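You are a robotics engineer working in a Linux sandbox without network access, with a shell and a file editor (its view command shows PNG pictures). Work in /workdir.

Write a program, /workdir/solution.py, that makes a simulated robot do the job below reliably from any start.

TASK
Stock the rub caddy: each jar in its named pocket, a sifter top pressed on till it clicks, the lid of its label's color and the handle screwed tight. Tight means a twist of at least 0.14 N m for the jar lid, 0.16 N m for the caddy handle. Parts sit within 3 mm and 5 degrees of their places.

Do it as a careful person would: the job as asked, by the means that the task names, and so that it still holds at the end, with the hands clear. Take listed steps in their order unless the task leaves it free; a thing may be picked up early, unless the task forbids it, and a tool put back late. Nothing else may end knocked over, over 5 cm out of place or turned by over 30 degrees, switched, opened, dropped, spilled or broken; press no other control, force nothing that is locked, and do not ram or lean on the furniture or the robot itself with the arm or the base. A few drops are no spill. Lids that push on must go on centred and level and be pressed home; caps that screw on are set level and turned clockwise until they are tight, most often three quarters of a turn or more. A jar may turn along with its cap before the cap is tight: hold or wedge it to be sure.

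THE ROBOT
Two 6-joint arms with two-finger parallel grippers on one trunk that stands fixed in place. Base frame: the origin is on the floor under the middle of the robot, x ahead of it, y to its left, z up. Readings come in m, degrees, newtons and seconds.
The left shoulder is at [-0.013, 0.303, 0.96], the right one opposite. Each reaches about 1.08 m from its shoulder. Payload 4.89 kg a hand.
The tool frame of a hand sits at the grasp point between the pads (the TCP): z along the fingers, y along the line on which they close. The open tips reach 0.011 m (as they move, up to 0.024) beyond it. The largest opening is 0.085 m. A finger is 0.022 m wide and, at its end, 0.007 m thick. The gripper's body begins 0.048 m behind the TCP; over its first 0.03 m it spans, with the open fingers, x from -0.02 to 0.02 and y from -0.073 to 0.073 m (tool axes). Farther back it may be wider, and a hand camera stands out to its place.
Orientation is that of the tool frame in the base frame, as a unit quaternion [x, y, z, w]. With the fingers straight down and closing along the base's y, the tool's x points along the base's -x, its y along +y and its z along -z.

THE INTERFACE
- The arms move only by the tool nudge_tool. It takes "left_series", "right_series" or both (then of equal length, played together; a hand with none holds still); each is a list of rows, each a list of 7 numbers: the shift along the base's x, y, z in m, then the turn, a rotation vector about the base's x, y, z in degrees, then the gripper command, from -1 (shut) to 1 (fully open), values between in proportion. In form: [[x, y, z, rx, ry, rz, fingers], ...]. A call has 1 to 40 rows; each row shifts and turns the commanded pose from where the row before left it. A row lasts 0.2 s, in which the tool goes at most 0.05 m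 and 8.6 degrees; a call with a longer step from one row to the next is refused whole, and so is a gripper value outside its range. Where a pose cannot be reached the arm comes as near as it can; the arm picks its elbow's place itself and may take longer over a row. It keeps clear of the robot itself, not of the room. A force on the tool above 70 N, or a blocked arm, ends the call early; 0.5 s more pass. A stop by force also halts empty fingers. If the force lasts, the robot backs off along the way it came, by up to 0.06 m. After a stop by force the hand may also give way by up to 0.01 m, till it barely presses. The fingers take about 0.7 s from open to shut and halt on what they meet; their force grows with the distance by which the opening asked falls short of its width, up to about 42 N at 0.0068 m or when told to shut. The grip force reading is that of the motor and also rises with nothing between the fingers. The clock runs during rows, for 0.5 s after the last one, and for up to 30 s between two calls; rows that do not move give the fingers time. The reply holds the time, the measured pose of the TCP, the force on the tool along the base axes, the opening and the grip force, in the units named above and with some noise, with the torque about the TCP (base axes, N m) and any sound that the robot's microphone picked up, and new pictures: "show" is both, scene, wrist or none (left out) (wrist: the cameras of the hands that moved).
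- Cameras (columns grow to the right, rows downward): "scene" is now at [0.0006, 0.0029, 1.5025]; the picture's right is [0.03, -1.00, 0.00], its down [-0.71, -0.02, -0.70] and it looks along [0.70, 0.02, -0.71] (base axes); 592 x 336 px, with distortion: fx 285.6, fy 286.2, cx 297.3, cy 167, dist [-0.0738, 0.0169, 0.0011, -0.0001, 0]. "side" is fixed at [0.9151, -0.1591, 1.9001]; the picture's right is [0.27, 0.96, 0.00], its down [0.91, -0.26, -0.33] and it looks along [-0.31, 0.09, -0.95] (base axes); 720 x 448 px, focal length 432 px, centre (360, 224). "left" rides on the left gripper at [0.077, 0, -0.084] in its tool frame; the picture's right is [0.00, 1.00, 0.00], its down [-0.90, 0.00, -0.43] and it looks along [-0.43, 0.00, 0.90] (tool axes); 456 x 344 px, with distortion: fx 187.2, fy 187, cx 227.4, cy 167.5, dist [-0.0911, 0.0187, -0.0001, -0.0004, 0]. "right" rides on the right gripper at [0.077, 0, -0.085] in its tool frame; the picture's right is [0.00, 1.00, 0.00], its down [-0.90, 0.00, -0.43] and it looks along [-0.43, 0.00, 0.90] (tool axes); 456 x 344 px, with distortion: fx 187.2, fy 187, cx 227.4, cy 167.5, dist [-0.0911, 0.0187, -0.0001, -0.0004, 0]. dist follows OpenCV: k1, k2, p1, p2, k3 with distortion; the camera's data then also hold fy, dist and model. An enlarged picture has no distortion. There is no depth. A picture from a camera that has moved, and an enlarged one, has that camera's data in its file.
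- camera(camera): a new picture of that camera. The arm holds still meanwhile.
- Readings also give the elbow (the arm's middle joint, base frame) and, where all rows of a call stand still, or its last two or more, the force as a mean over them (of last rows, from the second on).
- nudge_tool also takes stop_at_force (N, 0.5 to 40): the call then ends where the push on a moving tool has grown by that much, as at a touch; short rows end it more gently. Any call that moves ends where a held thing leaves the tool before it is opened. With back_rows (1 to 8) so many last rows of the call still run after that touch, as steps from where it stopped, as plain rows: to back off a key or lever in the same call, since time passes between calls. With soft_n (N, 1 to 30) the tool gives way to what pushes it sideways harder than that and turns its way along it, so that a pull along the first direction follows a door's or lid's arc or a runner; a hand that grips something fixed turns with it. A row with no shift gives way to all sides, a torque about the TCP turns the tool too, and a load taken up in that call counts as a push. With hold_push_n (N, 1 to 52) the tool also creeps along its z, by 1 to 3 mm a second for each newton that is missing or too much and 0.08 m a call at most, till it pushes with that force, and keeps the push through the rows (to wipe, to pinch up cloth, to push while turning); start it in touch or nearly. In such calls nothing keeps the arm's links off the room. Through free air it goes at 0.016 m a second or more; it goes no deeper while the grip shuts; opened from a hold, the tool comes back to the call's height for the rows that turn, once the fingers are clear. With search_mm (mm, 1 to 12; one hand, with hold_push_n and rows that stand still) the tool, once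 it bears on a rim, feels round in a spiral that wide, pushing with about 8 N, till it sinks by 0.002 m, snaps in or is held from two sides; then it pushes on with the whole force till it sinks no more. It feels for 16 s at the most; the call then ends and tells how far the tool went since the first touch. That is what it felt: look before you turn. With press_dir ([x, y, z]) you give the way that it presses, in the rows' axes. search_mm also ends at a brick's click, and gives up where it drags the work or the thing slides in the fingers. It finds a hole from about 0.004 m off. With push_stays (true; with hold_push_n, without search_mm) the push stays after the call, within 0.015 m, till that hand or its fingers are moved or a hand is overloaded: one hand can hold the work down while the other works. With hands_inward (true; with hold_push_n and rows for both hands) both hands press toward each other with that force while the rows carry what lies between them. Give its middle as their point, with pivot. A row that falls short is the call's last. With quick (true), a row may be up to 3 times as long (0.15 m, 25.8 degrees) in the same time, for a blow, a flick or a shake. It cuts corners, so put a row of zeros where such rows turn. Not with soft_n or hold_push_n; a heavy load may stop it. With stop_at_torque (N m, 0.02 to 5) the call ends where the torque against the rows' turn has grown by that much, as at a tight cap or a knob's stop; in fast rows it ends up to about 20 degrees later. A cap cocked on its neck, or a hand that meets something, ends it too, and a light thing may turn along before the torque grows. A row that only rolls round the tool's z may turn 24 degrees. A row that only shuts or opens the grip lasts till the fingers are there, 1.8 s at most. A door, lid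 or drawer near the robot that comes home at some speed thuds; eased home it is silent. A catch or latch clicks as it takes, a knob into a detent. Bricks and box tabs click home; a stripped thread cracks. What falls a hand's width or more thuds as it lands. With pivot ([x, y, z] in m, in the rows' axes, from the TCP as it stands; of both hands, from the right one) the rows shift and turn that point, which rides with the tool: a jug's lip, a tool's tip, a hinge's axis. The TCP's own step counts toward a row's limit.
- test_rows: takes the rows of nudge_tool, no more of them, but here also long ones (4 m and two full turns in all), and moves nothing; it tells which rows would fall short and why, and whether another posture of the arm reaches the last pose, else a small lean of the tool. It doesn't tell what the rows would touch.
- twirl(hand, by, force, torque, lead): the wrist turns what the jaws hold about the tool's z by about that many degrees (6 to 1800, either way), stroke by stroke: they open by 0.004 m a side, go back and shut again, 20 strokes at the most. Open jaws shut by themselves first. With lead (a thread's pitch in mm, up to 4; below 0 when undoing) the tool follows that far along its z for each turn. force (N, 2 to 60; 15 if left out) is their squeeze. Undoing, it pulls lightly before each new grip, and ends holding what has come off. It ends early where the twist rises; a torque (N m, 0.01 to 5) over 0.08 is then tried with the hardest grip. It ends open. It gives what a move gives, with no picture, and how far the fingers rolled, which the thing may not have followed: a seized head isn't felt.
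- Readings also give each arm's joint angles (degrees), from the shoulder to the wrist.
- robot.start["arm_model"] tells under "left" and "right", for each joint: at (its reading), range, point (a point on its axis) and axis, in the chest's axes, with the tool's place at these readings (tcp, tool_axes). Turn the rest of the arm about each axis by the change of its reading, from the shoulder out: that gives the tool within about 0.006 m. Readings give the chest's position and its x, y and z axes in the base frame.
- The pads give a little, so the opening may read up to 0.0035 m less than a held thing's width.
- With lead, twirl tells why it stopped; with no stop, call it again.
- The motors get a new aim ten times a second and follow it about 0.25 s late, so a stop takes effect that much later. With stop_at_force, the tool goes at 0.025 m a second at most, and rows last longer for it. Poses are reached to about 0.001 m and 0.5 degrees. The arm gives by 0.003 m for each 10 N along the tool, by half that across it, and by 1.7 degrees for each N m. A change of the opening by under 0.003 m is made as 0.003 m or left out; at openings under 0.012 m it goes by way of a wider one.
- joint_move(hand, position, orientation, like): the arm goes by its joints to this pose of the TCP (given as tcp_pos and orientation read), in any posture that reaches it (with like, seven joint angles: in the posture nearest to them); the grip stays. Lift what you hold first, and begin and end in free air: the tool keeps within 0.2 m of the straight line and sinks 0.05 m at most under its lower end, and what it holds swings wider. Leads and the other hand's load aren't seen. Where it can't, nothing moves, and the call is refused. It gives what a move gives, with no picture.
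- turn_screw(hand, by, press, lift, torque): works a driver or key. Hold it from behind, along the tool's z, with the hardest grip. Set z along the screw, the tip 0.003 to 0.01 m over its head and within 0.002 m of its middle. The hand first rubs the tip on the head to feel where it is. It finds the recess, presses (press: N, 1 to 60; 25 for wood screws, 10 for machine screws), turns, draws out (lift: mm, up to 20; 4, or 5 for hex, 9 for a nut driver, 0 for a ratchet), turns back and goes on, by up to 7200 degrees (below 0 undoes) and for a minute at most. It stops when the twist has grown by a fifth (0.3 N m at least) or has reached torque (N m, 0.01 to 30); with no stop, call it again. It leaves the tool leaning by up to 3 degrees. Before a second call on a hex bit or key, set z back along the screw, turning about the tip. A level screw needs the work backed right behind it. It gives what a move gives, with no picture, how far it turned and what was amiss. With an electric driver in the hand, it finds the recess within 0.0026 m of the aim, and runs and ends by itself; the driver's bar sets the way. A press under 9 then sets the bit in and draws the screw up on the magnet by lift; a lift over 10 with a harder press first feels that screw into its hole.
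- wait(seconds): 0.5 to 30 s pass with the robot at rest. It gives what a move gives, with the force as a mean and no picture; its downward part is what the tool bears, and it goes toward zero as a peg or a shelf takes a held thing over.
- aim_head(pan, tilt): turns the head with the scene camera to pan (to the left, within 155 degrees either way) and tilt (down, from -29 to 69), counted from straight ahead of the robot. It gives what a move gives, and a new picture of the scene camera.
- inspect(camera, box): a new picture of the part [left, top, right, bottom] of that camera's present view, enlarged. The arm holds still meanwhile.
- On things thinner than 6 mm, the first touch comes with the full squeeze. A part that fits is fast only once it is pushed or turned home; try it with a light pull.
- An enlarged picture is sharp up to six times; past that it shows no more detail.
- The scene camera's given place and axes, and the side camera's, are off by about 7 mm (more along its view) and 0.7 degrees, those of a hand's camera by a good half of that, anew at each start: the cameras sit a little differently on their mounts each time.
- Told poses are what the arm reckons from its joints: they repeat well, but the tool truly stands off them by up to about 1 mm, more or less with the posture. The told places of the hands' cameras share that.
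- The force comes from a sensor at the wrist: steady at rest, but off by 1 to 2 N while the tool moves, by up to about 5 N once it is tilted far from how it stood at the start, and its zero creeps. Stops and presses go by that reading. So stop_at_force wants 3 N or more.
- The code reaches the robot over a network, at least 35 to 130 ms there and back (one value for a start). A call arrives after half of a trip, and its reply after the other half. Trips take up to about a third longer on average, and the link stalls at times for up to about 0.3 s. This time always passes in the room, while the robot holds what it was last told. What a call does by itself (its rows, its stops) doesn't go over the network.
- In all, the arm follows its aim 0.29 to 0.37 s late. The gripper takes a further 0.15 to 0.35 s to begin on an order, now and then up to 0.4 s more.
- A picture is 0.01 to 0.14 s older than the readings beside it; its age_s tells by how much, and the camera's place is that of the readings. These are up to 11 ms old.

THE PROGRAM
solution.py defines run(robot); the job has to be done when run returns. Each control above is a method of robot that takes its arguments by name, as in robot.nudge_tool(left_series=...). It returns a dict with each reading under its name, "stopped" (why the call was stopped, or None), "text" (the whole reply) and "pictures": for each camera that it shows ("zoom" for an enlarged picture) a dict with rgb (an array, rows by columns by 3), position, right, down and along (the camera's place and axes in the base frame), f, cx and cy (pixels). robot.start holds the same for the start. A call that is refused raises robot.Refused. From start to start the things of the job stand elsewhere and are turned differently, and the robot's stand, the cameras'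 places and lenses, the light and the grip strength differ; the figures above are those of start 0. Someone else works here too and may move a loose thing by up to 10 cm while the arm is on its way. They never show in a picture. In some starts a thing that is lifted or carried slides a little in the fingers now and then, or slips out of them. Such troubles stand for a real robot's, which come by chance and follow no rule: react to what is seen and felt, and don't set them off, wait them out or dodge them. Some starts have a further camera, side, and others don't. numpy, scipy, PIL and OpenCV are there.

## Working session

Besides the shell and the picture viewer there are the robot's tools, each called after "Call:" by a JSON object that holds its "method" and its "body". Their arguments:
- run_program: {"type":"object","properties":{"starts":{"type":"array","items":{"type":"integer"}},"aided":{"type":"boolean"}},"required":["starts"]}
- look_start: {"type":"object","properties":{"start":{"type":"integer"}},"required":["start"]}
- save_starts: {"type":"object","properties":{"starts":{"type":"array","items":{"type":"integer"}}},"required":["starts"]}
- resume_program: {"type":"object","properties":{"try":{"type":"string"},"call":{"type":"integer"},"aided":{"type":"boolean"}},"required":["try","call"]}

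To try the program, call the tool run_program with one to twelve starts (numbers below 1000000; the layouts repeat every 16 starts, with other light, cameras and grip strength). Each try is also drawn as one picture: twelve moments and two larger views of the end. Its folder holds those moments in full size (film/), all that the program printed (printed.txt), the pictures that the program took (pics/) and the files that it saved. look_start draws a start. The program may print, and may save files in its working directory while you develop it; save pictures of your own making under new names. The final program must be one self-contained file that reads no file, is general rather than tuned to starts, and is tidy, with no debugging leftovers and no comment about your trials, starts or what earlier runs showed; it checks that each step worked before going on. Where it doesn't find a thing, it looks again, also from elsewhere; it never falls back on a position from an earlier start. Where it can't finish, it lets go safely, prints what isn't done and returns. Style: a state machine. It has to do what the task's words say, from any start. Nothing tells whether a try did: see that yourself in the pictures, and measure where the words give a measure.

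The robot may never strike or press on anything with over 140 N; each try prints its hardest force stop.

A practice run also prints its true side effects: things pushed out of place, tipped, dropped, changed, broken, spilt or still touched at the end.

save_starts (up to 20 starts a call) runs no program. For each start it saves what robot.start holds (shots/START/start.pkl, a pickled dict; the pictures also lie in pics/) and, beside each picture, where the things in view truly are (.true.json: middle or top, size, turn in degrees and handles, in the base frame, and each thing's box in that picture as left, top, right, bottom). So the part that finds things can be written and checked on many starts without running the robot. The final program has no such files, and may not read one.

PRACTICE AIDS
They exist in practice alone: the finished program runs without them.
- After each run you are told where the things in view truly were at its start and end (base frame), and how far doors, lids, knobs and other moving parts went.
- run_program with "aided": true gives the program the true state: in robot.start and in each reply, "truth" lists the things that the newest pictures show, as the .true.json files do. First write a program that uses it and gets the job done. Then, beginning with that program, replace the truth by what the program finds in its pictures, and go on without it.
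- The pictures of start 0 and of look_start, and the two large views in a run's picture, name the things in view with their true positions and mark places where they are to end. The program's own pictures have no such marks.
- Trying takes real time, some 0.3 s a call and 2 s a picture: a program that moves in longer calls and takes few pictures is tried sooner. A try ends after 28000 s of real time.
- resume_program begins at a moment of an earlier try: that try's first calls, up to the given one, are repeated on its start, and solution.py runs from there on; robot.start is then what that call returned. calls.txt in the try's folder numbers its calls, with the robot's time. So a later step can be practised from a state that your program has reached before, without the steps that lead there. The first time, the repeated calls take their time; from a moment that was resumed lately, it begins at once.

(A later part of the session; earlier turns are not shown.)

```bash
cd /workdir/dev; sed -n 341,680p src/d_job.py
```

```text
        turned = min(wrap(grasp_yaws(seen) - plan.pick.yaw), key=abs)
        moved = np.linalg.norm(seen.spine() - part.spine(), axis=1).max()
        vars(part).update(vars(seen), misses=part.misses)
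        pick, self.grip = grasp(part, plan.pick.yaw + turned, plan.pick.tilt, plan.spot)
        if moved > 0.006 or abs(turned) > 10.0 or self.grip.width > plan.grip.width + 0.004:
            self.step.setbacks += 0.5
            return self.choose
        hand.travel(pick.shifted((hand.pose.at[2] - pick.at[2] - 0.01) * UP), 0.0)
        if not hand.move(pick, step=0.005, stop_at_force=7):
            self.missed("the fingers met something on the way down")
            self.rise(0.06)
            return self.survey
        hand.grip(SHUT)
        if not self.holding():
            self.missed(f"the fingers closed to {hand.width * 1000:.0f} mm")
            hand.grip(opening)
            self.rise(0.06)
            return self.survey
        at, axes = hand.measured()
        self.grip = replace(self.grip, offset=(part.at - at) @ axes * [1, 0, 1])
        self.loose.remove(part)
        self.source = part
        self.aims, self.clicks, self.fast, self.fresh = 0, hand.clicks, False, False
        return self.bring if plan.seats else self.put_down

    def push(self):
        """Shove a part that the fingers cannot close on into the open."""
        hand = self.use(self.plan.side)
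        self.setback("pushing it clear")
        arrived = hand.travel(self.plan.start.shifted(0.05 * UP), TRAVEL_FLOOR + 0.06, opening=SHUT)
        if arrived and hand.move(self.plan.start, step=0.005, stop_at_force=5):
            hand.move(self.plan.end, step=0.005, stop_at_force=8)
            way = self.plan.end.at - self.plan.start.at
            hand.move(hand.pose.shifted(-0.003 * way / np.linalg.norm(way)))
        self.rise(0.06)
        return self.survey

    def bring(self):
        """Carry the part till it is high over its seat, and see that the caddy is still there."""
        hand, seat = self.hand, self.seat(self.step)
        over = self.looking_pose(np.array([*seat.at[:2], TRAVEL_FLOOR + 0.015]))
        if not self.carry(within_reach(hand.side, over)):
            return self.lost
        if self.follow_caddy(self.eyes.look(hand).without(self.tall_things() + [self.held()])):
            self.setback("the caddy has been moved", 0.5)
            _, yaw = best_put(hand.side, self.grip, self.seat(self.step), self.obstacles(), True)
            self.plan = replace(self.plan, yaw=self.plan.yaw if yaw is None else yaw)
            return self.set_aside if yaw is None or self.step.setbacks >= MOST_SETBACKS else self.bring
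        return self.aim

    def looking_pose(self, point):
        """The pose in which the held part is at point, and leans so that the camera sees under it."""
        return self.grip.pose(point, self.plan.yaw, max(0.0, 20.0 - self.grip.lean))

    def find_seat(self):
        """Where the held part is to go, as the camera shows it, or None."""
        step, seat = self.step, self.seat(self.step)
        if step.kind in RESTS_ON:
            below = self.seat(Step(RESTS_ON[step.kind], step.pocket))
            seen = self.eyes.measure_seated(self.hand, below, self.beside(seat) + [self.held()])
            return seen and replace(seat, at=seen.at + seat.at - below.at)
        seen = self.eyes.measure_caddy(self.hand, self.caddy, seat.point(MEETS[step.kind] * UP), self.tall_things() + [self.held()])
        if seen is None:
            return None
        self.caddy = replace(seen, at=np.array([*seen.at[:2], COUNTER]))
        return replace(seat_of(seen, step.kind, step.pocket), colour=seat.colour)

    def beside(self, seat):
        return [thing for thing in self.tall_things() if flat_distance(thing.at, seat.at) > 0.02]

    def aim(self):
        """Bring the part near its seat and measure both."""
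        step, hand = self.step, self.hand
        gap = MEETS[step.kind] + (0.045 if step.kind in RESTS_ON else 0.014)
        if not hand.travel(self.looking_pose(self.seat(step).at + gap * UP), 0.0) or not self.holding():
            return self.lost
        self.grip = self.eyes.measure_grip(hand, self.held(), self.grip) or self.grip
        self.goal = self.find_seat()
        if self.goal is None:
            self.setback("its seat is not where it was")
            return self.set_aside
        seated = self.grip.pose(self.goal.at, self.plan.yaw)
        if clearance(hand.side, seated, self.grip.width + LEAVING_ROOM, self.obstacles()) < 0.0005:
            self.setback("the part has slid too far in the fingers")
            return self.set_aside
        return self.insert

    def insert(self):
        """Lower the part onto its seat, and feel whether it went on."""
        kind, hand, grip = self.step.kind, self.hand, self.grip
        yaw = self.plan.yaw + (wrap(self.goal.yaw - self.plan.yaw, 90.0) if kind == "jar" else 0.0)
        ahead = heading(yaw)
        seat = self.goal.at + AIM_SHIFTS[self.aims] @ np.array([ahead, heading(yaw + 90)])
        rim = seat + MEETS[kind] * UP
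        if kind in CAPS:
            # With its near edge dipped, a cap hooks round the neck and draws it to the middle as it is levelled.
            way = [grip.pose(rim + 0.001 * (forward * ahead + up * UP), yaw, dip) for forward, up, dip in (
                (-4, 10, 12), (-4, 4, 12), (-4, 1.2, 12), (-2, 1.2, 12), (0, 1.2, 12), (2, 1.1, 12), (2, 0.8, 12),
                (2, -0.3, 8), (1.5, -1.3, 4), (1, -2.2, 0), (0, -3, 0))]
            hand.travel(way[0], 0.0)
            hand.play(way)
        else:
            above = grip.pose(rim + 0.005 * UP, yaw)
            hand.reach(above, offset=grip.offset, within=0.0005)
        hand.move(grip.pose(seat - 0.002 * UP, yaw), step=0.003, stop_at_force=10 if kind == "jar" else 5)
        if not self.holding():
            return self.lost
        height = hand.point(grip.offset)[2] - seat[2]
        if height < ENTERED[kind]:
            return {"jar": self.check, "sifter": self.press}.get(kind, self.screw)
        self.say(f"{self.title(self.step)}: stopped {height * 1000:.1f} mm above its seat")
        hand.move(hand.pose.shifted((MEETS[kind] + 0.008 - min(height, MEETS[kind])) * UP), step=0.006)
        self.aims += 1
        if self.aims < len(AIM_SHIFTS):
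            return self.aim
        self.setback("it does not go on", 2.5)
        return self.set_aside

    def press(self):
        """Press the held sifter till it clicks, for as long as the pads do not slide on it."""
        hand = self.hand
        height, depth, sunk = hand.read("tcp_pos")[2], 0.0, 0.0
        for push in [0.008] + [0.002] * 9:
            if hand.clicks > self.clicks or sunk > 0.003:
                break
            hand.move(hand.pose.shifted(-push * UP), step=0.002)
            depth, sunk = depth + push, height - hand.read("tcp_pos")[2]
        hand.move(hand.pose.shifted((depth - sunk) * UP), step=0.005)
        self.fast = hand.clicks > self.clicks
        return self.check if self.fast else self.press_on_top

    def press_on_top(self):
        """Press the sifter home with the shut finger tips, provided that it sits level."""
        hand = self.hand
        if not self.sits_well(self.look_at_seat()):
            return self.check
        hand.grip(SHUT)
        tips = np.array([math.copysign(0.011, hand.pose.tilt) * (abs(hand.pose.tilt) > 5), 0.0, tip_length(SHUT)])
        on_top = Pose.placing(tips, self.goal.point([0.0, 0.0, SIFTER_HEIGHT]), hand.pose.yaw, hand.pose.tilt)
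        for force in (26, 33, 40):
            hand.reach(on_top.shifted(0.008 * UP))
            hand.move(on_top.shifted(-0.04 * UP), step=0.002, stop_at_force=force)
            self.fast = hand.clicks > self.clicks
            if self.fast:
                return self.check
        self.say(f"{self.title(self.step)}: pressed hard, but no click was heard")
        return self.check

    def screw(self):
        """Turn the lid or handle clockwise, stroke by stroke, till it is tight."""
        hand, turned = self.hand, 0.0
        self.grip = replace(self.grip, offset=self.grip.offset * [1, 0, 1])
        seat = replace(self.goal, at=np.array([*hand.point(self.grip.offset)[:2], self.goal.at[2]]))
        while turned < MOST_TURNING[self.step.kind]:
            yaw = hand.unwound(hand.pose).yaw
            low, high = stroke_range(hand.side, self.grip, seat, yaw, self.obstacles())
            if yaw - low < 25 or not self.holding():
                self.let_go()
                self.grip = self.plan.grip
                hand.reach(self.grip.pose(seat.at + 0.002 * UP, high), offset=self.grip.offset)
                hand.grip(SHUT)
                yaw = hand.unwound(hand.pose).yaw
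            if not self.holding():
                return self.check
            if self.turn_to(seat, low + 8, angle=5.0, hold_push_n=PUSH, press_dir=DOWN, stop_at_torque=0.2):
                hand.move(hand.pose.shifted(0.8 * PUSH / STIFFNESS * UP))
            elif self.tighten(seat):
                self.fast = True
                return self.check
            turned += max(10.0, yaw - hand.unwound(hand.pose).yaw)
        self.setback("it does not get tight", MOST_SETBACKS)
        return self.check

    def turn_to(self, seat, yaw, **options):
        """Turn the held part about its axis, at the height that it has."""
        foot = np.array([*seat.at[:2], self.hand.point(self.grip.offset)[2]])
        return self.hand.move(self.grip.pose(foot, yaw), offset=self.grip.offset, **options)

    def twist(self, seat):
        """The torque about the seat's axis."""
        hand = self.hand
        return float(hand.read("wrist_torque")[2] + np.cross(hand.read("tcp_pos") - seat.at, hand.read("ft_force"))[2])

    def tighten(self, seat):
        """Turn on in small steps. True, with the part let go, if the twist proves it tight."""
        hand = self.hand
        yaw, idle = hand.pose.yaw, self.twist(seat)
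        for count in range(1, 11):
            self.turn_to(seat, yaw - 2.0 * count)
            twist = self.twist(seat)
            if twist - idle > TIGHT + 0.04:
                self.let_go()
                twist -= self.twist(seat)
                if twist > TIGHT - 0.02:
                    self.say(f"{self.title(self.step)}: tight at {twist:.2f} N m")
                    return True
                hand.grip(SHUT)
                return False
            if count >= 4 and twist - idle < 0.07:
                break
        return False

    def look_at_seat(self):
        """Let go, draw back and measure the part on its seat; None if it is not there."""
        hand = self.hand
        if hand.opening == SHUT and hand.width > 0.01:
            self.let_go()
        self.rise(max(0.0, self.goal.at[2] + 0.055 - hand.point(self.grip.offset)[2]))
        seen = self.eyes.measure_seated(hand, self.goal, self.beside(self.goal))
        if seen is None:
            hand.travel(within_reach(hand.side, self.grip.pose(self.goal.at + 0.06 * UP, self.plan.yaw, 20.0 - self.grip.lean)), 0.0)
            seen = self.eyes.measure_seated(hand, self.goal, self.beside(self.goal))
        return seen

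    def sits_well(self, seen):
        return (seen is not None and flat_distance(seen.at, self.goal.at) < 0.004
                and abs(seen.at[2] - self.goal.at[2]) < 0.0035 and abs(seen.pitch) < 5.0)

    def check(self):
        """See whether the part sits as it should."""
        seen = self.look_at_seat()
        if self.sits_well(seen) and (self.fast or self.step.kind not in MOST_TURNING):
            self.step.done = True
            self.say(f"{self.title(self.step)}: done")
            return self.choose
        self.setback("it does not sit as it should")
        self.fallen |= seen is None
        if seen is None or self.fast or self.step.setbacks >= MOST_SETBACKS:
            return self.survey
        self.part = replace(seen, yaw=self.hand.pose.yaw)
        return self.take_off

    def take_off(self):
        """Take a part that sits badly off its seat, to set it anew."""
        hand = self.hand
        pick = self.plan.grip.pose(self.part.at, self.part.yaw)
        hand.move(pick.shifted(0.035 * UP), opening=self.grip.width + TAKING_ROOM)
        hand.move(pick, step=0.005, stop_at_force=7)
        hand.grip(SHUT)
        at, axes = hand.measured()
        self.grip = Grip((self.part.at - at) @ axes * [1, 0, 1], pick.tilt - self.part.pitch, self.grip.width)
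        self.rise(0.03)
        return self.aim

    def set_aside(self):
        """Find a free place for the held part; failing that, it goes back to where it was."""
        part, hand, plan = self.part, self.hand, self.plan
        self.stale = True
        pitch = math.copysign(90.0, -self.grip.lean) if part.kind == "handle" else 0.0
        for place in self.free_places(part):
            for goal in resting(part, place, hand.side, pitch):
                if not self.straying(goal) and stands_free(goal, self.obstacles()):
                    _, yaw = best_put(hand.side, self.grip, goal, self.obstacles(), False)
                    if yaw is not None:
                        self.plan = replace(plan, goal=replace(goal, yaw=yaw), yaw=yaw, seats=False)
                        return self.put_down
        self.plan = replace(plan, goal=replace(self.source, yaw=plan.pick.yaw, pitch=wrap(plan.pick.tilt - plan.grip.lean)), seats=False)
        return self.put_down

    def put_down(self):
        """Leave the held part on the counter."""
        hand, goal = self.hand, self.plan.goal
        arrived = self.carry(within_reach(hand.side, self.grip.pose(goal.at + 0.04 * UP, goal.yaw, goal.pitch)))
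        if not self.holding() or not arrived and self.step.setbacks < MOST_SETBACKS:
            return self.lost
        self.grip = self.eyes.measure_grip(hand, self.held(), self.grip) or self.grip
        hand.move(self.grip.pose(goal.at + 0.025 * UP, goal.yaw, goal.pitch), offset=self.grip.offset, stop_at_force=7)
        hand.move(self.grip.pose(goal.at - 0.001 * UP, goal.yaw, goal.pitch), step=0.004, stop_at_force=4)
        self.let_go()
        self.rise(0.05)
        self.loose.append(goal)
        if goal.kind != "handle" and not self.source.upright:
            self.setback("stood up" if goal.upright else "laid on its side, to be stood up", 0.5)
            self.stale = self.fallen = True
        return self.choose

    def lost(self):
        """The part has shifted in the fingers or left them, or the hand has met something."""
        held_as_before = self.holding()
        self.rise(0.04)
        if self.hand.width > 0.01:
            self.setback("the hand met something on its way" if held_as_before else "the part has shifted in the fingers")
            self.grip = replace(self.grip, width=self.hand.width)
            self.fallen |= not held_as_before
            return self.set_aside
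        self.setback("the part has slipped out of the fingers")
        self.fallen = True
        return self.survey

    def recover(self):
        """After a fault, leave a held part on its seat or on the counter, and look again."""
        hand = self.hand
        if self.area is None:
            return self.find_caddy if self.faults < MOST_FAULTS else self.finish
        hand.sync()
        if hand.opening == SHUT and hand.width > 0.01:
            if self.plan.seats and np.linalg.norm(self.held().at - self.seat(self.step).at) < ENTERED[self.step.kind] + 0.003:
                return self.check
            return self.lost
        return self.survey

    def finish(self):
        if self.hand:
            self.park(self.hand)
        return None


def facing(caddy):
    """The heading in which the robot looks across the caddy."""
    return caddy.yaw + 90 if heading(caddy.yaw + 90) @ caddy.at > 0 else caddy.yaw - 90


def footprint(things):
    """The convex outline of the piece of the counter that the things stand on."""
    return cv2.convexHull(np.vstack([hull for thing in things for hull in hulls_of(thing)])[:, :2].astype(np.float32))[:, 0]


def wall_behind(caddy):
    """Stands for the wall and what is kept along it: the arms stay out of all that lies 0.23 m or more behind the caddy."""
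    return Thing("wall", caddy.at + 0.33 * heading(facing(caddy)), facing(caddy))


def overlook(caddy, ahead, along, swing, side_at_work):
    """The side and pose of a hand that looks down from high over this place by the caddy."""
    wish = Pose(caddy.at + turn(facing(caddy)) @ [ahead, along, 0.30], facing(caddy) + swing, 0.0)
    poses = {side: within_reach(side, wish) for side in SIDES}
    side = min(SIDES, key=lambda side: flat_distance(poses[side].at, wish.at) + (posture(side, poses[side]) is None) - 0.04 * (side == side_at_work))
    return side, poses[side]


def calibration_poses(side, caddy):
    along = heading(facing(caddy) + 90)
    centre = caddy.at + along * np.clip((arm_base(side) - caddy.at) @ along, -0.1, 0.1)
    return [within_reach(side, Pose(centre + height * UP - 0.04 * heading(facing(caddy) + swing), facing(caddy) + swing, tilt))
            for swing, tilt, height in ((-35.0, 10.0, 0.21), (35.0, 10.0, 0.21), (0.0, 30.0, 0.18))]
```

Call:
{"method": "run_program", "body": {"starts": [4000,4001,4002,4003,4004,4005], "aided": true}}

```text
start 4000: the program ran to its end; ended at 1005 s after 554 calls; force stops 0; side effects: none; picture: runs/036_start4000/film.png
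truly, at the start (base frame, m): rub caddy middle [0.891, -0.1, 0.935], turned -90.0 degrees; beef rub jar middle [0.691, -0.34, 0.958], turned 68.0 degrees; pork rub jar middle [0.74, 0.071, 0.958], turned 132.0 degrees; chicken rub jar middle [0.814, -0.336, 0.958], turned -101.0 degrees; lamb rub jar middle [0.857, 0.134, 0.958], turned -3.0 degrees; sifter top middle [0.994, -0.015, 0.914], turned 171.0 degrees; jar lid middle [0.669, -0.133, 0.92], turned 100.0 degrees; sifter top middle [0.791, -0.026, 0.914], turned -120.0 degrees; jar lid middle [0.752, -0.174, 0.92], turned -14.0 degrees; sifter top middle [0.912, -0.333, 0.914], turned -77.0 degrees; jar lid middle [0.705, -0.257, 0.92], turned -147.0 degrees; sifter top middle [0.624, -0.256, 0.915], turned -4.0 degrees; jar lid middle [0.696, -0.06, 0.92], turned -70.0 degrees; caddy handle middle [0.803, -0.232, 0.925], turned 88.0 degrees
truly, at the end (base frame, m): rub caddy middle [0.89, -0.1, 0.935], turned -90.0 degrees; beef rub jar middle [0.898, 0.035, 0.97], turned 87.0 degrees; pork rub jar middle [0.898, -0.042, 0.97], turned 87.0 degrees; chicken rub jar middle [0.897, -0.158, 0.97], turned -93.0 degrees; lamb rub jar middle [0.897, -0.236, 0.97], turned -3.0 degrees; sifter top middle [0.897, -0.236, 1.017], turned 162.0 degrees; jar lid middle [0.898, 0.035, 1.015], turned 49.0 degrees; sifter top middle [0.898, 0.035, 1.017], turned -90.0 degrees; jar lid middle [0.898, -0.042, 1.015], turned -124.0 degrees; sifter top middle [0.897, -0.158, 1.017], turned -84.0 degrees; jar lid middle [0.897, -0.158, 1.015], turned 113.0 degrees; sifter top middle [0.898, -0.042, 1.017], turned -23.0 degrees; jar lid middle [0.897, -0.236, 1.015], turned 169.0 degrees; caddy handle middle [0.897, -0.1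, 1.013], turned -179.0 degrees
truly, parts that move: corner drawer slides from 0 (shut) to 425 (open) mm: 0 at the start, 0 to 0 on the way, 0 at the end; head of the pepper mill turns from 0 (shut) to 3600 (open) degrees: 0 at the start, 0 to 0 on the way, 0 at the end; cutlery drawer slides from 0 (shut) to 425 (open) mm: 0 at the start, 0 to 0 on the way, 0 at the end; dial turns from 0 (shut) to 355 (open) degrees: 0 at the start, 0 to 0 on the way, 0 at the end
[  784 s] handle: stopped 13.3 mm above its seat
[ 1005 s] caddy is stocked
done: jjjjssssllllh

start 4001: the program ran to its end; ended at 854 s after 494 calls; force stops 0; side effects: none; picture: runs/036_start4001/film.png
truly, at the start (base frame, m): rub caddy middle [0.585, 0.588, 0.935], turned -45.0 degrees; beef rub jar middle [0.532, 0.368, 0.958], turned -104.0 degrees; pork rub jar middle [0.377, 0.711, 0.958], turned 42.0 degrees; chicken rub jar middle [0.737, 0.21, 0.958], turned 0.0 degrees; lamb rub jar middle [0.219, 0.675, 0.958], turned -95.0 degrees; sifter top middle [0.476, 0.534, 0.914], turned 104.0 degrees; jar lid middle [0.726, 0.597, 0.92], turned -139.0 degrees; sifter top middle [0.751, 0.436, 0.914], turned -109.0 degrees; jar lid middle [0.392, 0.555, 0.92], turned 86.0 degrees; sifter top middle [0.41, 0.634, 0.914], turned -32.0 degrees; jar lid middle [0.573, 0.439, 0.92], turned 0.0 degrees; sifter top middle [0.714, 0.323, 0.914], turned -148.0 degrees; jar lid middle [0.311, 0.525, 0.92], turned 35.0 degrees; caddy handle middle [0.418, 0.391, 0.92], turned -32.0 degrees; lid middle [0.495, 1.061, 1.137], turned -35.0 degrees; dish cloth middle [0.233, 0.899, 0.911], its own corners [[0.269, 0.68, 0.911], [0.445, 0.927, 0.911], [0.201, 1.108, 0.911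], [0.025, 0.861, 0.911]], 100% lying open
truly, at the end (base frame, m): rub caddy middle [0.584, 0.589, 0.935], turned -45.0 degrees; beef rub jar middle [0.493, 0.689, 0.97], turned -47.0 degrees; pork rub jar middle [0.548, 0.635, 0.97], turned 43.0 degrees; chicken rub jar middle [0.63, 0.552, 0.97], turned 43.0 degrees; lamb rub jar middle [0.684, 0.498, 0.97], turned -47.0 degrees; sifter top middle [0.493, 0.689, 1.017], turned 133.0 degrees; jar lid middle [0.493, 0.689, 1.015], turned -173.0 degrees; sifter top middle [0.684, 0.498, 1.017], turned -63.0 degrees; jar lid middle [0.548, 0.635, 1.015], turned 17.0 degrees; sifter top middle [0.548, 0.635, 1.017], turned -16.0 degrees; jar lid middle [0.63, 0.552, 1.015], turned -41.0 degrees; sifter top middle [0.63, 0.552, 1.017], turned -102.0 degrees; jar lid middle [0.684, 0.498, 1.015], turned -36.0 degrees; caddy handle middle [0.589, 0.594, 1.013], turned -117.0 degrees
truly, parts that move: cutlery drawer slides from 0 (shut) to 425 (open) mm: 0 at the start, 0 to 0 on the way, 0 at the end; head of the pepper mill turns from 0 (shut) to 3600 (open) degrees: 0 at the start, 0 to 0 on the way, 0 at the end; corner drawer slides from 0 (shut) to 425 (open) mm: 0 at the start, 0 to 0 on the way, 0 at the end; dial turns from 0 (shut) to 355 (open) degrees: 0 at the start, 0 to 0 on the way, 0 at the end
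[  854 s] caddy is stocked
done: jjjjssssllllh

start 4002: the program ran to its end; ended at 989 s after 571 calls; force stops 0; side effects: none; picture: runs/036_start4002/film.png
truly, at the start (base frame, m): rub caddy middle [0.841, -0.05, 0.935], turned -90.0 degrees; beef rub jar middle [0.727, -0.184, 0.958], turned -34.0 degrees; pork rub jar middle [0.644, -0.023, 0.958], turned -166.0 degrees; chicken rub jar middle [0.662, -0.262, 0.958], turned -118.0 degrees; lamb rub jar middle [0.614, 0.097, 0.958], turned 164.0 degrees; sifter top middle [0.688, 0.119, 0.914], turned -106.0 degrees; jar lid middle [0.744, -0.259, 0.92], turned 162.0 degrees; sifter top middle [0.608, 0.174, 0.914], turned -23.0 degrees; jar lid middle [0.807, 0.233, 0.92], turned 31.0 degrees; sifter top middle [0.946, -0.081, 0.914], turned 83.0 degrees; jar lid middle [0.601, -0.185, 0.92], turned -87.0 degrees; sifter top middle [0.889, -0.32, 0.914], turned 132.0 degrees; jar lid middle [0.723, -0.05, 0.92], turned -13.0 degrees; caddy handle middle [0.773, 0.109, 0.925], turned 86.0 degrees
truly, at the end (base frame, m): rub caddy middle [0.84, -0.051, 0.935], turned -91.0 degrees; beef rub jar middle [0.848, 0.084, 0.97], turned -3.0 degrees; pork rub jar middle [0.847, 0.007, 0.97], turned 177.0 degrees; chicken rub jar middle [0.846, -0.109, 0.97], turned -93.0 degrees; lamb rub jar middle [0.845, -0.186, 0.97], turned 87.0 degrees; sifter top middle [0.847, 0.007, 1.017], turned -80.0 degrees; jar lid middle [0.848, 0.084, 1.015], turned 116.0 degrees; sifter top middle [0.848, 0.084, 1.017], turned -1.0 degrees; jar lid middle [0.847, 0.007, 1.015], turned -36.0 degrees; sifter top middle [0.845, -0.186, 1.017], turned 99.0 degrees; jar lid middle [0.846, -0.109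, 1.015], turned 151.0 degrees; sifter top middle [0.846, -0.109, 1.017], turned 60.0 degrees; jar lid middle [0.845, -0.186, 1.015], turned -132.0 degrees; caddy handle middle [0.847, -0.051, 1.013], turned 168.0 degrees
truly, parts that move: corner drawer slides from 0 (shut) to 425 (open) mm: 0 at the start, 0 to 0 on the way, 0 at the end; head of the pepper mill turns from 0 (shut) to 3600 (open) degrees: 0 at the start, 0 to 0 on the way, 0 at the end; cutlery drawer slides from 0 (shut) to 425 (open) mm: 0 at the start, 0 to 0 on the way, 0 at the end; dial turns from 0 (shut) to 355 (open) degrees: 0 at the start, 0 to 0 on the way, 0 at the end
[  189 s] sifter BEEF: fingers closed to 0 mm
[  989 s] caddy is stocked
done: jjjjssssllllh

start 4003: the program ran to its end; ended at 876 s after 550 calls; force stops 0; side effects: rub handle on the floor; picture: runs/036_start4003/film.png
truly, at the start (base frame, m): rub caddy middle [0.932, -0.058, 0.935], turned 94.0 degrees; beef rub jar middle [0.664, -0.404, 0.958], turned 126.0 degrees; pork rub jar middle [0.82, 0.168, 0.958], turned -155.0 degrees; chicken rub jar middle [0.815, -0.467, 0.958], turned -16.0 degrees; lamb rub jar middle [0.744, 0.132, 0.958], turned 65.0 degrees; sifter top middle [0.828, 0.097, 0.914], turned -65.0 degrees; jar lid middle [0.812, -0.186, 0.92], turned -78.0 degrees; sifter top middle [0.666, 0.067, 0.914], turned 119.0 degrees; jar lid middle [0.703, -0.187, 0.92], turned -83.0 degrees; sifter top middle [0.833, 0.026, 0.914], turned -23.0 degrees; jar lid middle [0.686, -0.116, 0.92], turned 124.0 degrees; sifter top middle [0.924, -0.33, 0.914], turned -74.0 degrees; jar lid middle [0.664, -0.019, 0.92], turned -125.0 degrees; caddy handle middle [0.733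, -0.321, 0.925], turned 8.0 degrees; head of the pepper mill middle [0.89, -0.68, 1.053], turned to 0.0 degrees (shut 0.0, open 3600.0)
truly, at the end (base frame, m): rub caddy middle [0.931, -0.059, 0.935], turned 93.0 degrees; beef rub jar middle [0.932, -0.194, 0.97], turned 91.0 degrees; pork rub jar middle [0.927, -0.117, 0.97], turned -178.0 degrees; chicken rub jar middle [0.92, -0.001, 0.97], turned 1.0 degrees; lamb rub jar middle [0.915, 0.076, 0.97], turned 91.0 degrees; sifter top middle [0.92, -0.001, 1.017], turned -102.0 degrees; jar lid middle [0.932, -0.194, 1.015], turned 175.0 degrees; sifter top middle [0.932, -0.194, 1.017], turned 78.0 degrees; jar lid middle [0.927, -0.117, 1.015], turned 170.0 degrees; sifter top middle [0.927, -0.117, 1.017], turned -36.0 degrees; jar lid middle [0.92, -0.001, 1.015], turned 11.0 degrees; sifter top middle [0.915, 0.076, 1.017], turned -86.0 degrees; jar lid middle [0.915, 0.076, 1.015], turned -164.0 degrees; caddy handle middle [-0.213, -0.359, 0.015], turned 93.0 degrees
truly, parts that move: head of the pepper mill turns from 0 (shut) to 3600 (open) degrees: 0 at the start, 0 to 0 on the way, 0 at the end; cutlery drawer slides from 0 (shut) to 425 (open) mm: 0 at the start, 0 to 0 on the way, 0 at the end; corner drawer slides from 0 (shut) to 425 (open) mm: 0 at the start, 0 to 0 on the way, 0 at the end; dial turns from 0 (shut) to 355 (open) degrees: 0 at the start, 0 to 0 on the way, 0 at the end
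[  722 s] handle: part has slipped out of fingers
[survey] 0 of 1
[  771 s] handle: not found, looking again
[survey] 0 of 1
[  821 s] handle: not found, looking again
[survey] 0 of 1
[  870 s] handle: not found, looking again
[survey] 0 of 1
[  876 s] not done: handle
done: jjjjssssllll

start 4004: the program ran to its end; ended at 954 s after 556 calls; force stops 0; side effects: none; picture: runs/036_start4004/film.png
truly, at the start (base frame, m): rub caddy middle [0.914, -0.088, 0.935], turned 90.0 degrees; beef rub jar middle [0.887, -0.325, 0.958], turned -17.0 degrees; pork rub jar middle [0.781, 0.136, 0.958], turned -88.0 degrees; chicken rub jar middle [0.764, -0.163, 0.958], turned 171.0 degrees; lamb rub jar middle [0.646, 0.088, 0.958], turned -83.0 degrees; sifter top middle [0.891, 0.139, 0.914], turned -55.0 degrees; jar lid middle [0.738, 0.032, 0.92], turned 160.0 degrees; sifter top middle [0.74, -0.064, 0.914], turned -180.0 degrees; jar lid middle [0.815, 0.002, 0.92], turned 38.0 degrees; sifter top middle [0.664, -0.196, 0.914], turned -154.0 degrees; jar lid middle [0.782, -0.43, 0.92], turned -76.0 degrees; sifter top middle [0.644, -0.267, 0.914], turned 167.0 degrees; jar lid middle [0.678, -0.083, 0.92], turned 72.0 degrees; caddy handle middle [0.738, -0.283, 0.925], turned -173.0 degrees
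truly, at the end (base frame, m): rub caddy middle [0.914, -0.087, 0.935], turned 90.0 degrees; beef rub jar middle [0.908, -0.222, 0.97], turned -2.0 degrees; pork rub jar middle [0.908, -0.145, 0.97], turned -92.0 degrees; chicken rub jar middle [0.907, -0.029, 0.97], turned 178.0 degrees; lamb rub jar middle [0.907, 0.048, 0.97], turned -92.0 degrees; sifter top middle [0.907, -0.029, 1.017], turned -47.0 degrees; jar lid middle [0.908, -0.222, 1.015], turned 29.0 degrees; sifter top middle [0.908, -0.222, 1.017], turned 153.0 degrees; jar lid middle [0.908, -0.145, 1.015], turned -88.0 degrees; sifter top middle [0.908, -0.145, 1.017], turned 179.0 degrees; jar lid middle [0.907, -0.029, 1.015], turned -170.0 degrees; sifter top middle [0.907, 0.048, 1.017], turned -163.0 degrees; jar lid middle [0.907, 0.048, 1.015], turned 18.0 degrees; caddy handle middle [0.907, -0.087, 1.013], turned -160.0 degrees
truly, parts that move: corner drawer slides from 0 (shut) to 425 (open) mm: 0 at the start, 0 to 0 on the way, 0 at the end; cutlery drawer slides from 0 (shut) to 425 (open) mm: 0 at the start, 0 to 0 on the way, 0 at the end; dial turns from 0 (shut) to 355 (open) degrees: 0 at the start, 0 to 0 on the way, 0 at the end; head of the pepper mill turns from 0 (shut) to 3600 (open) degrees: 0 at the start, 0 to 0 on the way, 0 at the end
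[  736 s] handle: stopped 14.5 mm above its seat
[  954 s] caddy is stocked
done: jjjjssssllllh

start 4005: the program ran to its end; ended at 1017 s after 602 calls; force stops 0; side effects: none; picture: runs/036_start4005/film.png
truly, at the start (base frame, m): rub caddy middle [0.841, -0.05, 0.935], turned -90.0 degrees; beef rub jar middle [0.781, -0.425, 0.958], turned 103.0 degrees; pork rub jar middle [0.66, 0.202, 0.958], turned 163.0 degrees; chicken rub jar middle [0.612, -0.188, 0.958], turned -3.0 degrees; lamb rub jar middle [0.741, -0.007, 0.958], turned -123.0 degrees; sifter top middle [0.589, 0.249, 0.914], turned 6.0 degrees; jar lid middle [0.626, 0.112, 0.92], turned 47.0 degrees; sifter top middle [0.925, -0.043, 0.914], turned 10.0 degrees; jar lid middle [0.704, 0.092, 0.92], turned 161.0 degrees; sifter top middle [0.944, 0.229, 0.914], turned -108.0 degrees; jar lid middle [0.639, -0.394, 0.92], turned -78.0 degrees; sifter top middle [0.897, -0.347, 0.914], turned -152.0 degrees; jar lid middle [0.741, -0.207, 0.92], turned -141.0 degrees; caddy handle middle [0.649, -0.319, 0.925], turned -28.0 degrees
truly, at the end (base frame, m): rub caddy middle [0.841, -0.049, 0.935], turned -90.0 degrees; beef rub jar middle [0.847, 0.086, 0.97], turned 88.0 degrees; pork rub jar middle [0.848, 0.009, 0.97], turned 178.0 degrees; chicken rub jar middle [0.848, -0.107, 0.97], turned -2.0 degrees; lamb rub jar middle [0.848, -0.184, 0.97], turned 178.0 degrees; sifter top middle [0.848, 0.009, 1.017], turned -45.0 degrees; jar lid middle [0.847, 0.086, 1.015], turned -16.0 degrees; sifter top middle [0.848, -0.107, 1.017], turned 4.0 degrees; jar lid middle [0.848, 0.009, 1.015], turned 99.0 degrees; sifter top middle [0.848, -0.184, 1.017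], turned -132.0 degrees; jar lid middle [0.848, -0.107, 1.015], turned -165.0 degrees; sifter top middle [0.847, 0.086, 1.017], turned -157.0 degrees; jar lid middle [0.848, -0.184, 1.015], turned 109.0 degrees; caddy handle middle [0.848, -0.049, 1.013], turned -172.0 degrees
truly, parts that move: corner drawer slides from 0 (shut) to 425 (open) mm: 0 at the start, 0 to 0 on the way, 0 at the end; head of the pepper mill turns from 0 (shut) to 3600 (open) degrees: 0 at the start, 0 to 0 on the way, 0 at the end; cutlery drawer slides from 0 (shut) to 425 (open) mm: 0 at the start, 0 to 0 on the way, 0 at the end; dial turns from 0 (shut) to 355 (open) degrees: 0 at the start, 0 to 0 on the way, 0 at the end
[  132 s] jar CHICKEN: part has slipped out of fingers
[  337 s] sifter LAMB: stopped 8.5 mm above its seat
[  754 s] handle: stopped 13.7 mm above its seat
[ 1017 s] caddy is stocked
done: jjjjssssllllh
```

```bash
cd /workdir/runs/036_start4003; grep -n "" out.txt | sed -n '/lid of pocket.*done/,$p' | tail -45 | cut -c1-220; awk '$2>680 && $2<740' trace.txt | cut -c1-200; ls . film | head -60
```

```text
90:  e063 c409 any_gone 0.1s: False
91:  e064 c411 measure 0.1s: lid green [663. -18. 910.] y103 p0.0 r0 s0.93 err [-0.5  1.   0. ] dy 0.0 tilt 0
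92:  e065 c418 measure_grip 0.0s: lid green [ 918.   76. 1064.] y4 p0.2 r0 s0.93 err [ 0.5  0.6 -1.7] dy 0.0 tilt 0 d [-0.7  0.6  2. ]
93:  e066 c419 measure_seated 0.1s: sifter  [ 915.   76. 1011.] y94 p0.0 r3 s1.00 err [ 0.4  0.6 -1.2] dy 0.0 tilt 0
94:[  704 s] the lid of pocket LAMB: tight at 0.25 N m
95:  e067 c464 measure_seated 0.1s: lid green [ 916.   75. 1004.] y94 p0.0 r0 s1.00 err [ 1.  -0.6 -1.1] dy 0.0 tilt 0
96:[  706 s] the lid of pocket LAMB: done
97:  e068 c466 any_gone 0.1s: False
98:  e069 c468 measure 0.2s: handle  [ 801. -312.  926.] y8 p90.0 r0 s0.96 err [1.7 0.1 1.3] dy 0.0 tilt 90
99:[  722 s] the handle: the part has slipped out of the fingers
100:  e070 c476 scan 1.3s: 
101:  e071 c479 scan 0.1s: 
102:  e072 c481 scan 0.0s: 
103:  e073 c483 scan 1.0s: 
104:  e074 c485 scan 0.1s: 
105:  e075 c488 scan 0.6s: 
106:  e076 c490 scan 0.1s: 
107:  e077 c495 scan 1.8s: 
108:  e078 c498 scan 1.2s: 
109:[survey] 0 of 1
110:[  771 s] the handle: not found, looking again
111:  e079 c501 scan 1.3s: 
112:  e080 c504 scan 0.1s: 
113:  e081 c506 scan 0.0s: 
114:  e082 c509 scan 0.8s: 
115:  e083 c511 scan 0.1s: 
116:  e084 c515 scan 2.4s: 
117:  e085 c517 scan 0.1s: 
118:  e086 c522 scan 2.4s: 
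119:  e087 c525 scan 1.1s: 
120:[survey] 0 of 1
121:[  821 s] the handle: not found, looking again
122:  e088 c528 scan 1.4s: 
123:  e089 c531 scan 0.4s: 
124:  e090 c533 scan 0.1s: 
125:  e091 c535 scan 0.8s: 
126:  e092 c537 scan 0.0s: 
127:  e093 c540 scan 1.7s: 
128:  e094 c542 scan 0.0s: 
129:  e095 c547 scan 1.1s: 
130:  e096 c549 scan 0.1s: 
131:[survey] 0 of 1
132:[  870 s] the handle: not found, looking again
133:[survey] 0 of 1
134:[  876 s] not done: the handle
 447  683.9 l turn_to<screw          p [ 914.2   79.6 1036.2] yaw  -72.2 tilt  30.3 F [-0.8 -0.2 -0.1] T [ 0.04 -0.11  0.07] w 43.9 g 26 stopped in row 20 (left hand): the torque grew by  
 448  684.8 l turn_to<tighten<screw  p [ 914.6   79.1 1036.4] yaw  -74.1 tilt  30.0 F [-2.2  0.7 -0.1] T [-0.01 -0.24  0.14] w 43.9 g 26  
 449  685.7 l turn_to<tighten<screw  p [ 914.8   78.6 1036.5] yaw  -76.0 tilt  29.8 F [-1.2  1.1 -0.7] T [ 0.13 -0.18  0.12] w 43.9 g 27  
 450  686.5 l turn_to<tighten<screw  p [ 915.3   79.1 1036.2] yaw  -78.0 tilt  30.3 F [-1.4  1.6 -0.8] T [ 0.05 -0.21  0.11] w 43.9 g 27  
 451  687.7 l turn_to<tighten<screw  p [ 915.1   78.5 1036.5] yaw  -80.1 tilt  30.1 F [-0.1  0.1  0.9] T [-0.01 -0.27  0.1 ] w 43.9 g 26  
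 452  689.2 l let_go<screw           p [ 914.9   78.5 1036.4] yaw  -80.2 tilt  30.1 F [-1.1 -0.3 -0.7] T [ 0.   -0.13  0.09] w 51.2 g 0  
 453  692.8 l screw                  p [ 911.7   73.7 1037. ] yaw   19.6 tilt  29.8 F [0.8 0.9 0.1] T [-0.11  0.16 -0.06] w 51.2 g 0  
 454  694.4 l screw                  p [ 911.8   73.8 1036.6] yaw   19.6 tilt  29.8 F [0.4 1.2 0. ] T [-0.13  0.12 -0.07] w 44.5 g 26  
 455  697.7 l turn_to<screw          p [ 911.8   77.1 1036. ] yaw  -29.1 tilt  30.5 F [-0.5  0.3  0.6] T [-0.08  0.03 -0.06] w 44.5 g 26 stopped in row 11 (left hand): the torque grew by  
 456  698.5 l turn_to<tighten<screw  p [ 912.1   77.4 1036. ] yaw  -30.7 tilt  29.9 F [-0.2  0.4  0.6] T [-0.03  0.    0.06] w 44.5 g 27  
 457  699.4 l turn_to<tighten<screw  p [ 912.1   77.6 1036. ] yaw  -32.6 tilt  29.8 F [-0.8  0.5 -0.6] T [-0.09 -0.02  0.11] w 44.5 g 27  
 458  700.2 l turn_to<tighten<screw  p [ 912.1   77.5 1036. ] yaw  -34.9 tilt  29.8 F [-0.4  2.1 -0.1] T [0.02 0.   0.17] w 44.5 g 26  
 459  701.1 l turn_to<tighten<screw  p [ 912.2   77.2 1036.1] yaw  -36.5 tilt  29.7 F [-0.6  2.8 -0.5] T [ 0.09 -0.03  0.18] w 44.5 g 27  
 460  702.0 l turn_to<tighten<screw  p [ 912.2   77.6 1036. ] yaw  -38.9 tilt  30.2 F [-0.5  1.3 -0.9] T [-0.05 -0.09  0.21] w 44.5 g 27  
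 461  702.8 l turn_to<tighten<screw  p [ 912.6   77.9 1035.9] yaw  -40.9 tilt  30.2 F [-0.4  0.4 -0.6] T [-0.03 -0.02  0.25] w 44.5 g 27  
 462  704.3 l let_go<tighten<screw   p [ 912.6   78.  1035.9] yaw  -41.4 tilt  30.2 F [-0.3  0.2 -0.8] T [-0.07 -0.04  0.  ] w 51.2 g 0  
 463  705.5 l rise<look_at_seat<chec p [ 912.1   77.7 1089.6] yaw  -41.4 tilt  30.2 F [-0.2  0.4 -1. ] T [-0.11 -0.04 -0.03] w 51.2 g 0  
 465  711.7 l fetch                  p [ 658.9 -308.7 1109.4] yaw -172.4 tilt -45.3 F [0.7 1.7 0.1] T [-0.17  0.13 -0.2 ] w 41.1 g 0  
 467  713.5 l fetch                  p [ 671.6 -329.6  981.8] yaw -172.4 tilt -45.3 F [ 0.8  1.5 -0.4] T [-0.14  0.1  -0.16] w 41.1 g 0  
 469  714.8 l fetch                  p [ 673.4 -330.1  971.6] yaw -172.4 tilt -45.3 F [ 0.9  1.4 -0.3] T [-0.13  0.13 -0.15] w 41.1 g 0  
 470  716.8 l fetch                  p [ 673.6 -330.2  938.2] yaw -172.4 tilt -45.3 F [ 0.7  1.1 -0.2] T [-0.1   0.1  -0.12] w 41.1 g 0  
 471  718.3 l fetch                  p [ 673.6 -330.3  938.4] yaw -171.9 tilt -45.3 F [1.4 1.5 0.7] T [-0.16  0.16 -0.17] w 29.9 g 26  
 472  720.9 l carry<bring            p [ 641.5 -248.4 1179.2] yaw -164.4 tilt -40.9 F [ 1.1  0.9 -0.3] T [-0.09  0.15 -0.08] w 0.0 g 15 stopped in row 10 (left hand): the held thing left : thud, thud
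 473  722.2 l rise<lost              p [ 628.8 -227.6 1219.5] yaw -164.4 tilt -40.9 F [ 1.   1.4 -0.1] T [-0.15  0.14 -0.13] w 0.0 g 15  : thud
 474  728.5 l survey                 p [ 748.4   98.7 1209.2] yaw    4.1 tilt  -0.1 F [-0.7  0.1 -0.4] T [-0.03 -0.08 -0.01] w 85.3 g 0  
 477  736.8 l park<use<survey        p [ 195.9  708.9 1349.7] yaw   32.6 tilt   0.1 F [-0.2 -0.2  0.1] T [ 0.05 -0.01 -0.01] w 85.3 g 0  
.:
calls.txt
e001.pkl
e002.pkl
e003.pkl
e004.pkl
e005.pkl
e006.pkl
e007.pkl
e008.pkl
e009.pkl
e010.pkl
e011.pkl
e012.pkl
e013.pkl
e014.pkl
e015.pkl
e016.pkl
e017.pkl
e018.pkl
e019.pkl
e020.pkl
e021.pkl
e022.pkl
e023.pkl
e024.pkl
e025.pkl
e026.pkl
e027.pkl
e028.pkl
e029.pkl
e030.pkl
e031.pkl
e032.pkl
e033.pkl
e034.pkl
e035.pkl
e036.pkl
e037.pkl
e038.pkl
e039.pkl
e040.pkl
e041.pkl
e042.pkl
e043.pkl
e044.pkl
e045.pkl
e046.pkl
e047.pkl
e048.pkl
e049.pkl
e050.pkl
e051.pkl
e052.pkl
e053.pkl
e054.pkl
e055.pkl
e056.pkl
e057.pkl
e058.pkl
```

View /workdir/runs/036_start4003/film.png

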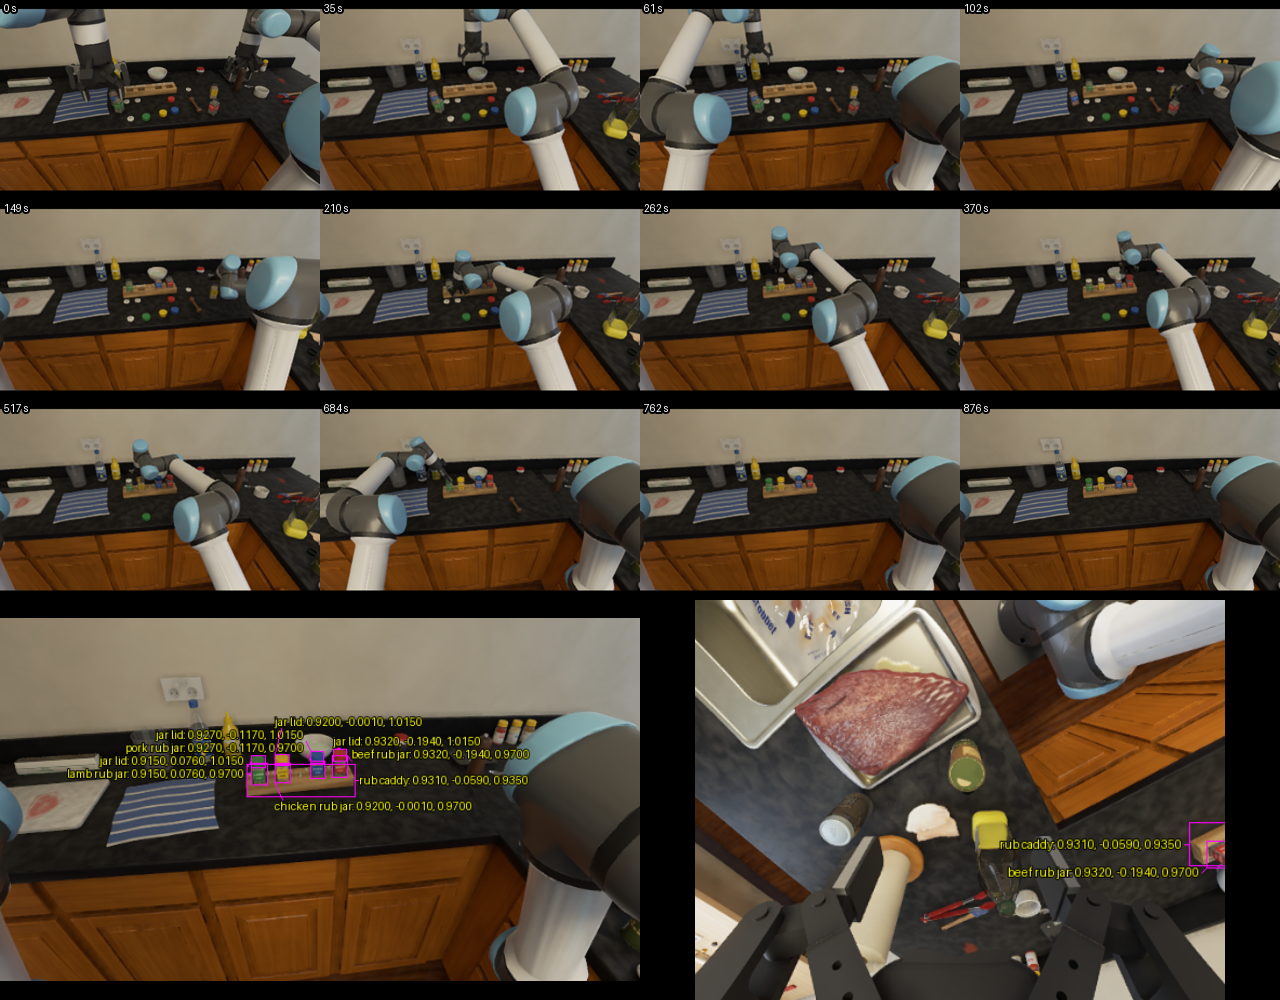

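```bash
cd /workdir/runs; grep -l "held thing left" */trace.txt | while read f; do echo $f; grep -B1 "held thing left" $f | cut -c1-210; done | head -80; grep -A3 -B3 "stopped in row 10" 036_start4003/calls.txt | cut -c1-300
```

```text
020_start9/trace.txt
  88  112.0 l fetch                  p [239.9 702.  986.1] yaw   35.6 tilt  -0.3 F [-0.2  0.4  0.9] T [-0.03 -0.02  0.01] w 43.9 g 37  
  89  113.8 l carry<aim              p [ 244.6  701.7 1126.3] yaw   36.2 tilt  -0.1 F [ 0.2 -0.3  0.5] T [ 0.04  0.03 -0.01] w 14.5 g 1 stopped in row 6 (left hand): the held thing left  
024_start324/trace.txt
  90  100.7 r fetch                  p [ 887.9 -325.3  985.9] yaw  -16.5 tilt  20.3 F [0.9 0.7 1.5] T [-0.03  0.2  -0.04] w 44.1 g 40  
  91  102.4 r carry<bring            p [ 886.9 -324.9 1126.5] yaw  -16.9 tilt  20.1 F [1.2 0.9 1.4] T [-0.07  0.22 -0.06] w 4.9 g 2 stopped in row 5 (right hand): the held thing left 
028_start337/trace.txt
 236  221.1 l fetch                  p [530.9 368.4 986.4] yaw  -17.9 tilt  19.8 F [-0.9 -1.2  1.2] T [ 0.16 -0.06  0.04] w 44.0 g 44  
 237  222.6 l carry<bring            p [ 530.7  368.6 1125. ] yaw  -17.8 tilt  20.0 F [-0.4 -0.5  0.1] T [ 0.08 -0.08  0.02] w 18.4 g 2 stopped in row 5 (left hand): the held thing left  
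036_start4003/trace.txt
 471  718.3 l fetch                  p [ 673.6 -330.3  938.4] yaw -171.9 tilt -45.3 F [1.4 1.5 0.7] T [-0.16  0.16 -0.17] w 29.9 g 26  
 472  720.9 l carry<bring            p [ 641.5 -248.4 1179.2] yaw -164.4 tilt -40.9 F [ 1.1  0.9 -0.3] T [-0.09  0.15 -0.08] w 0.0 g 15 stopped in row 10 (left hand): the held thing left : thud, thud
036_start4005/trace.txt
 108  129.8 r fetch                  p [ 614.3 -190.9  985.8] yaw   -3.1 tilt  19.9 F [ 0.1  0.  -0.1] T [0.01 0.02 0.01] w 44.1 g 35  
 109  131.1 r carry<bring            p [ 613.7 -191.  1117.8] yaw   -3.0 tilt  20.2 F [ 0.5  0.2 -0.8] T [-0.03  0.06  0.  ] w 4.8 g 2 stopped in row 4 (right hand): the held thing left 
```

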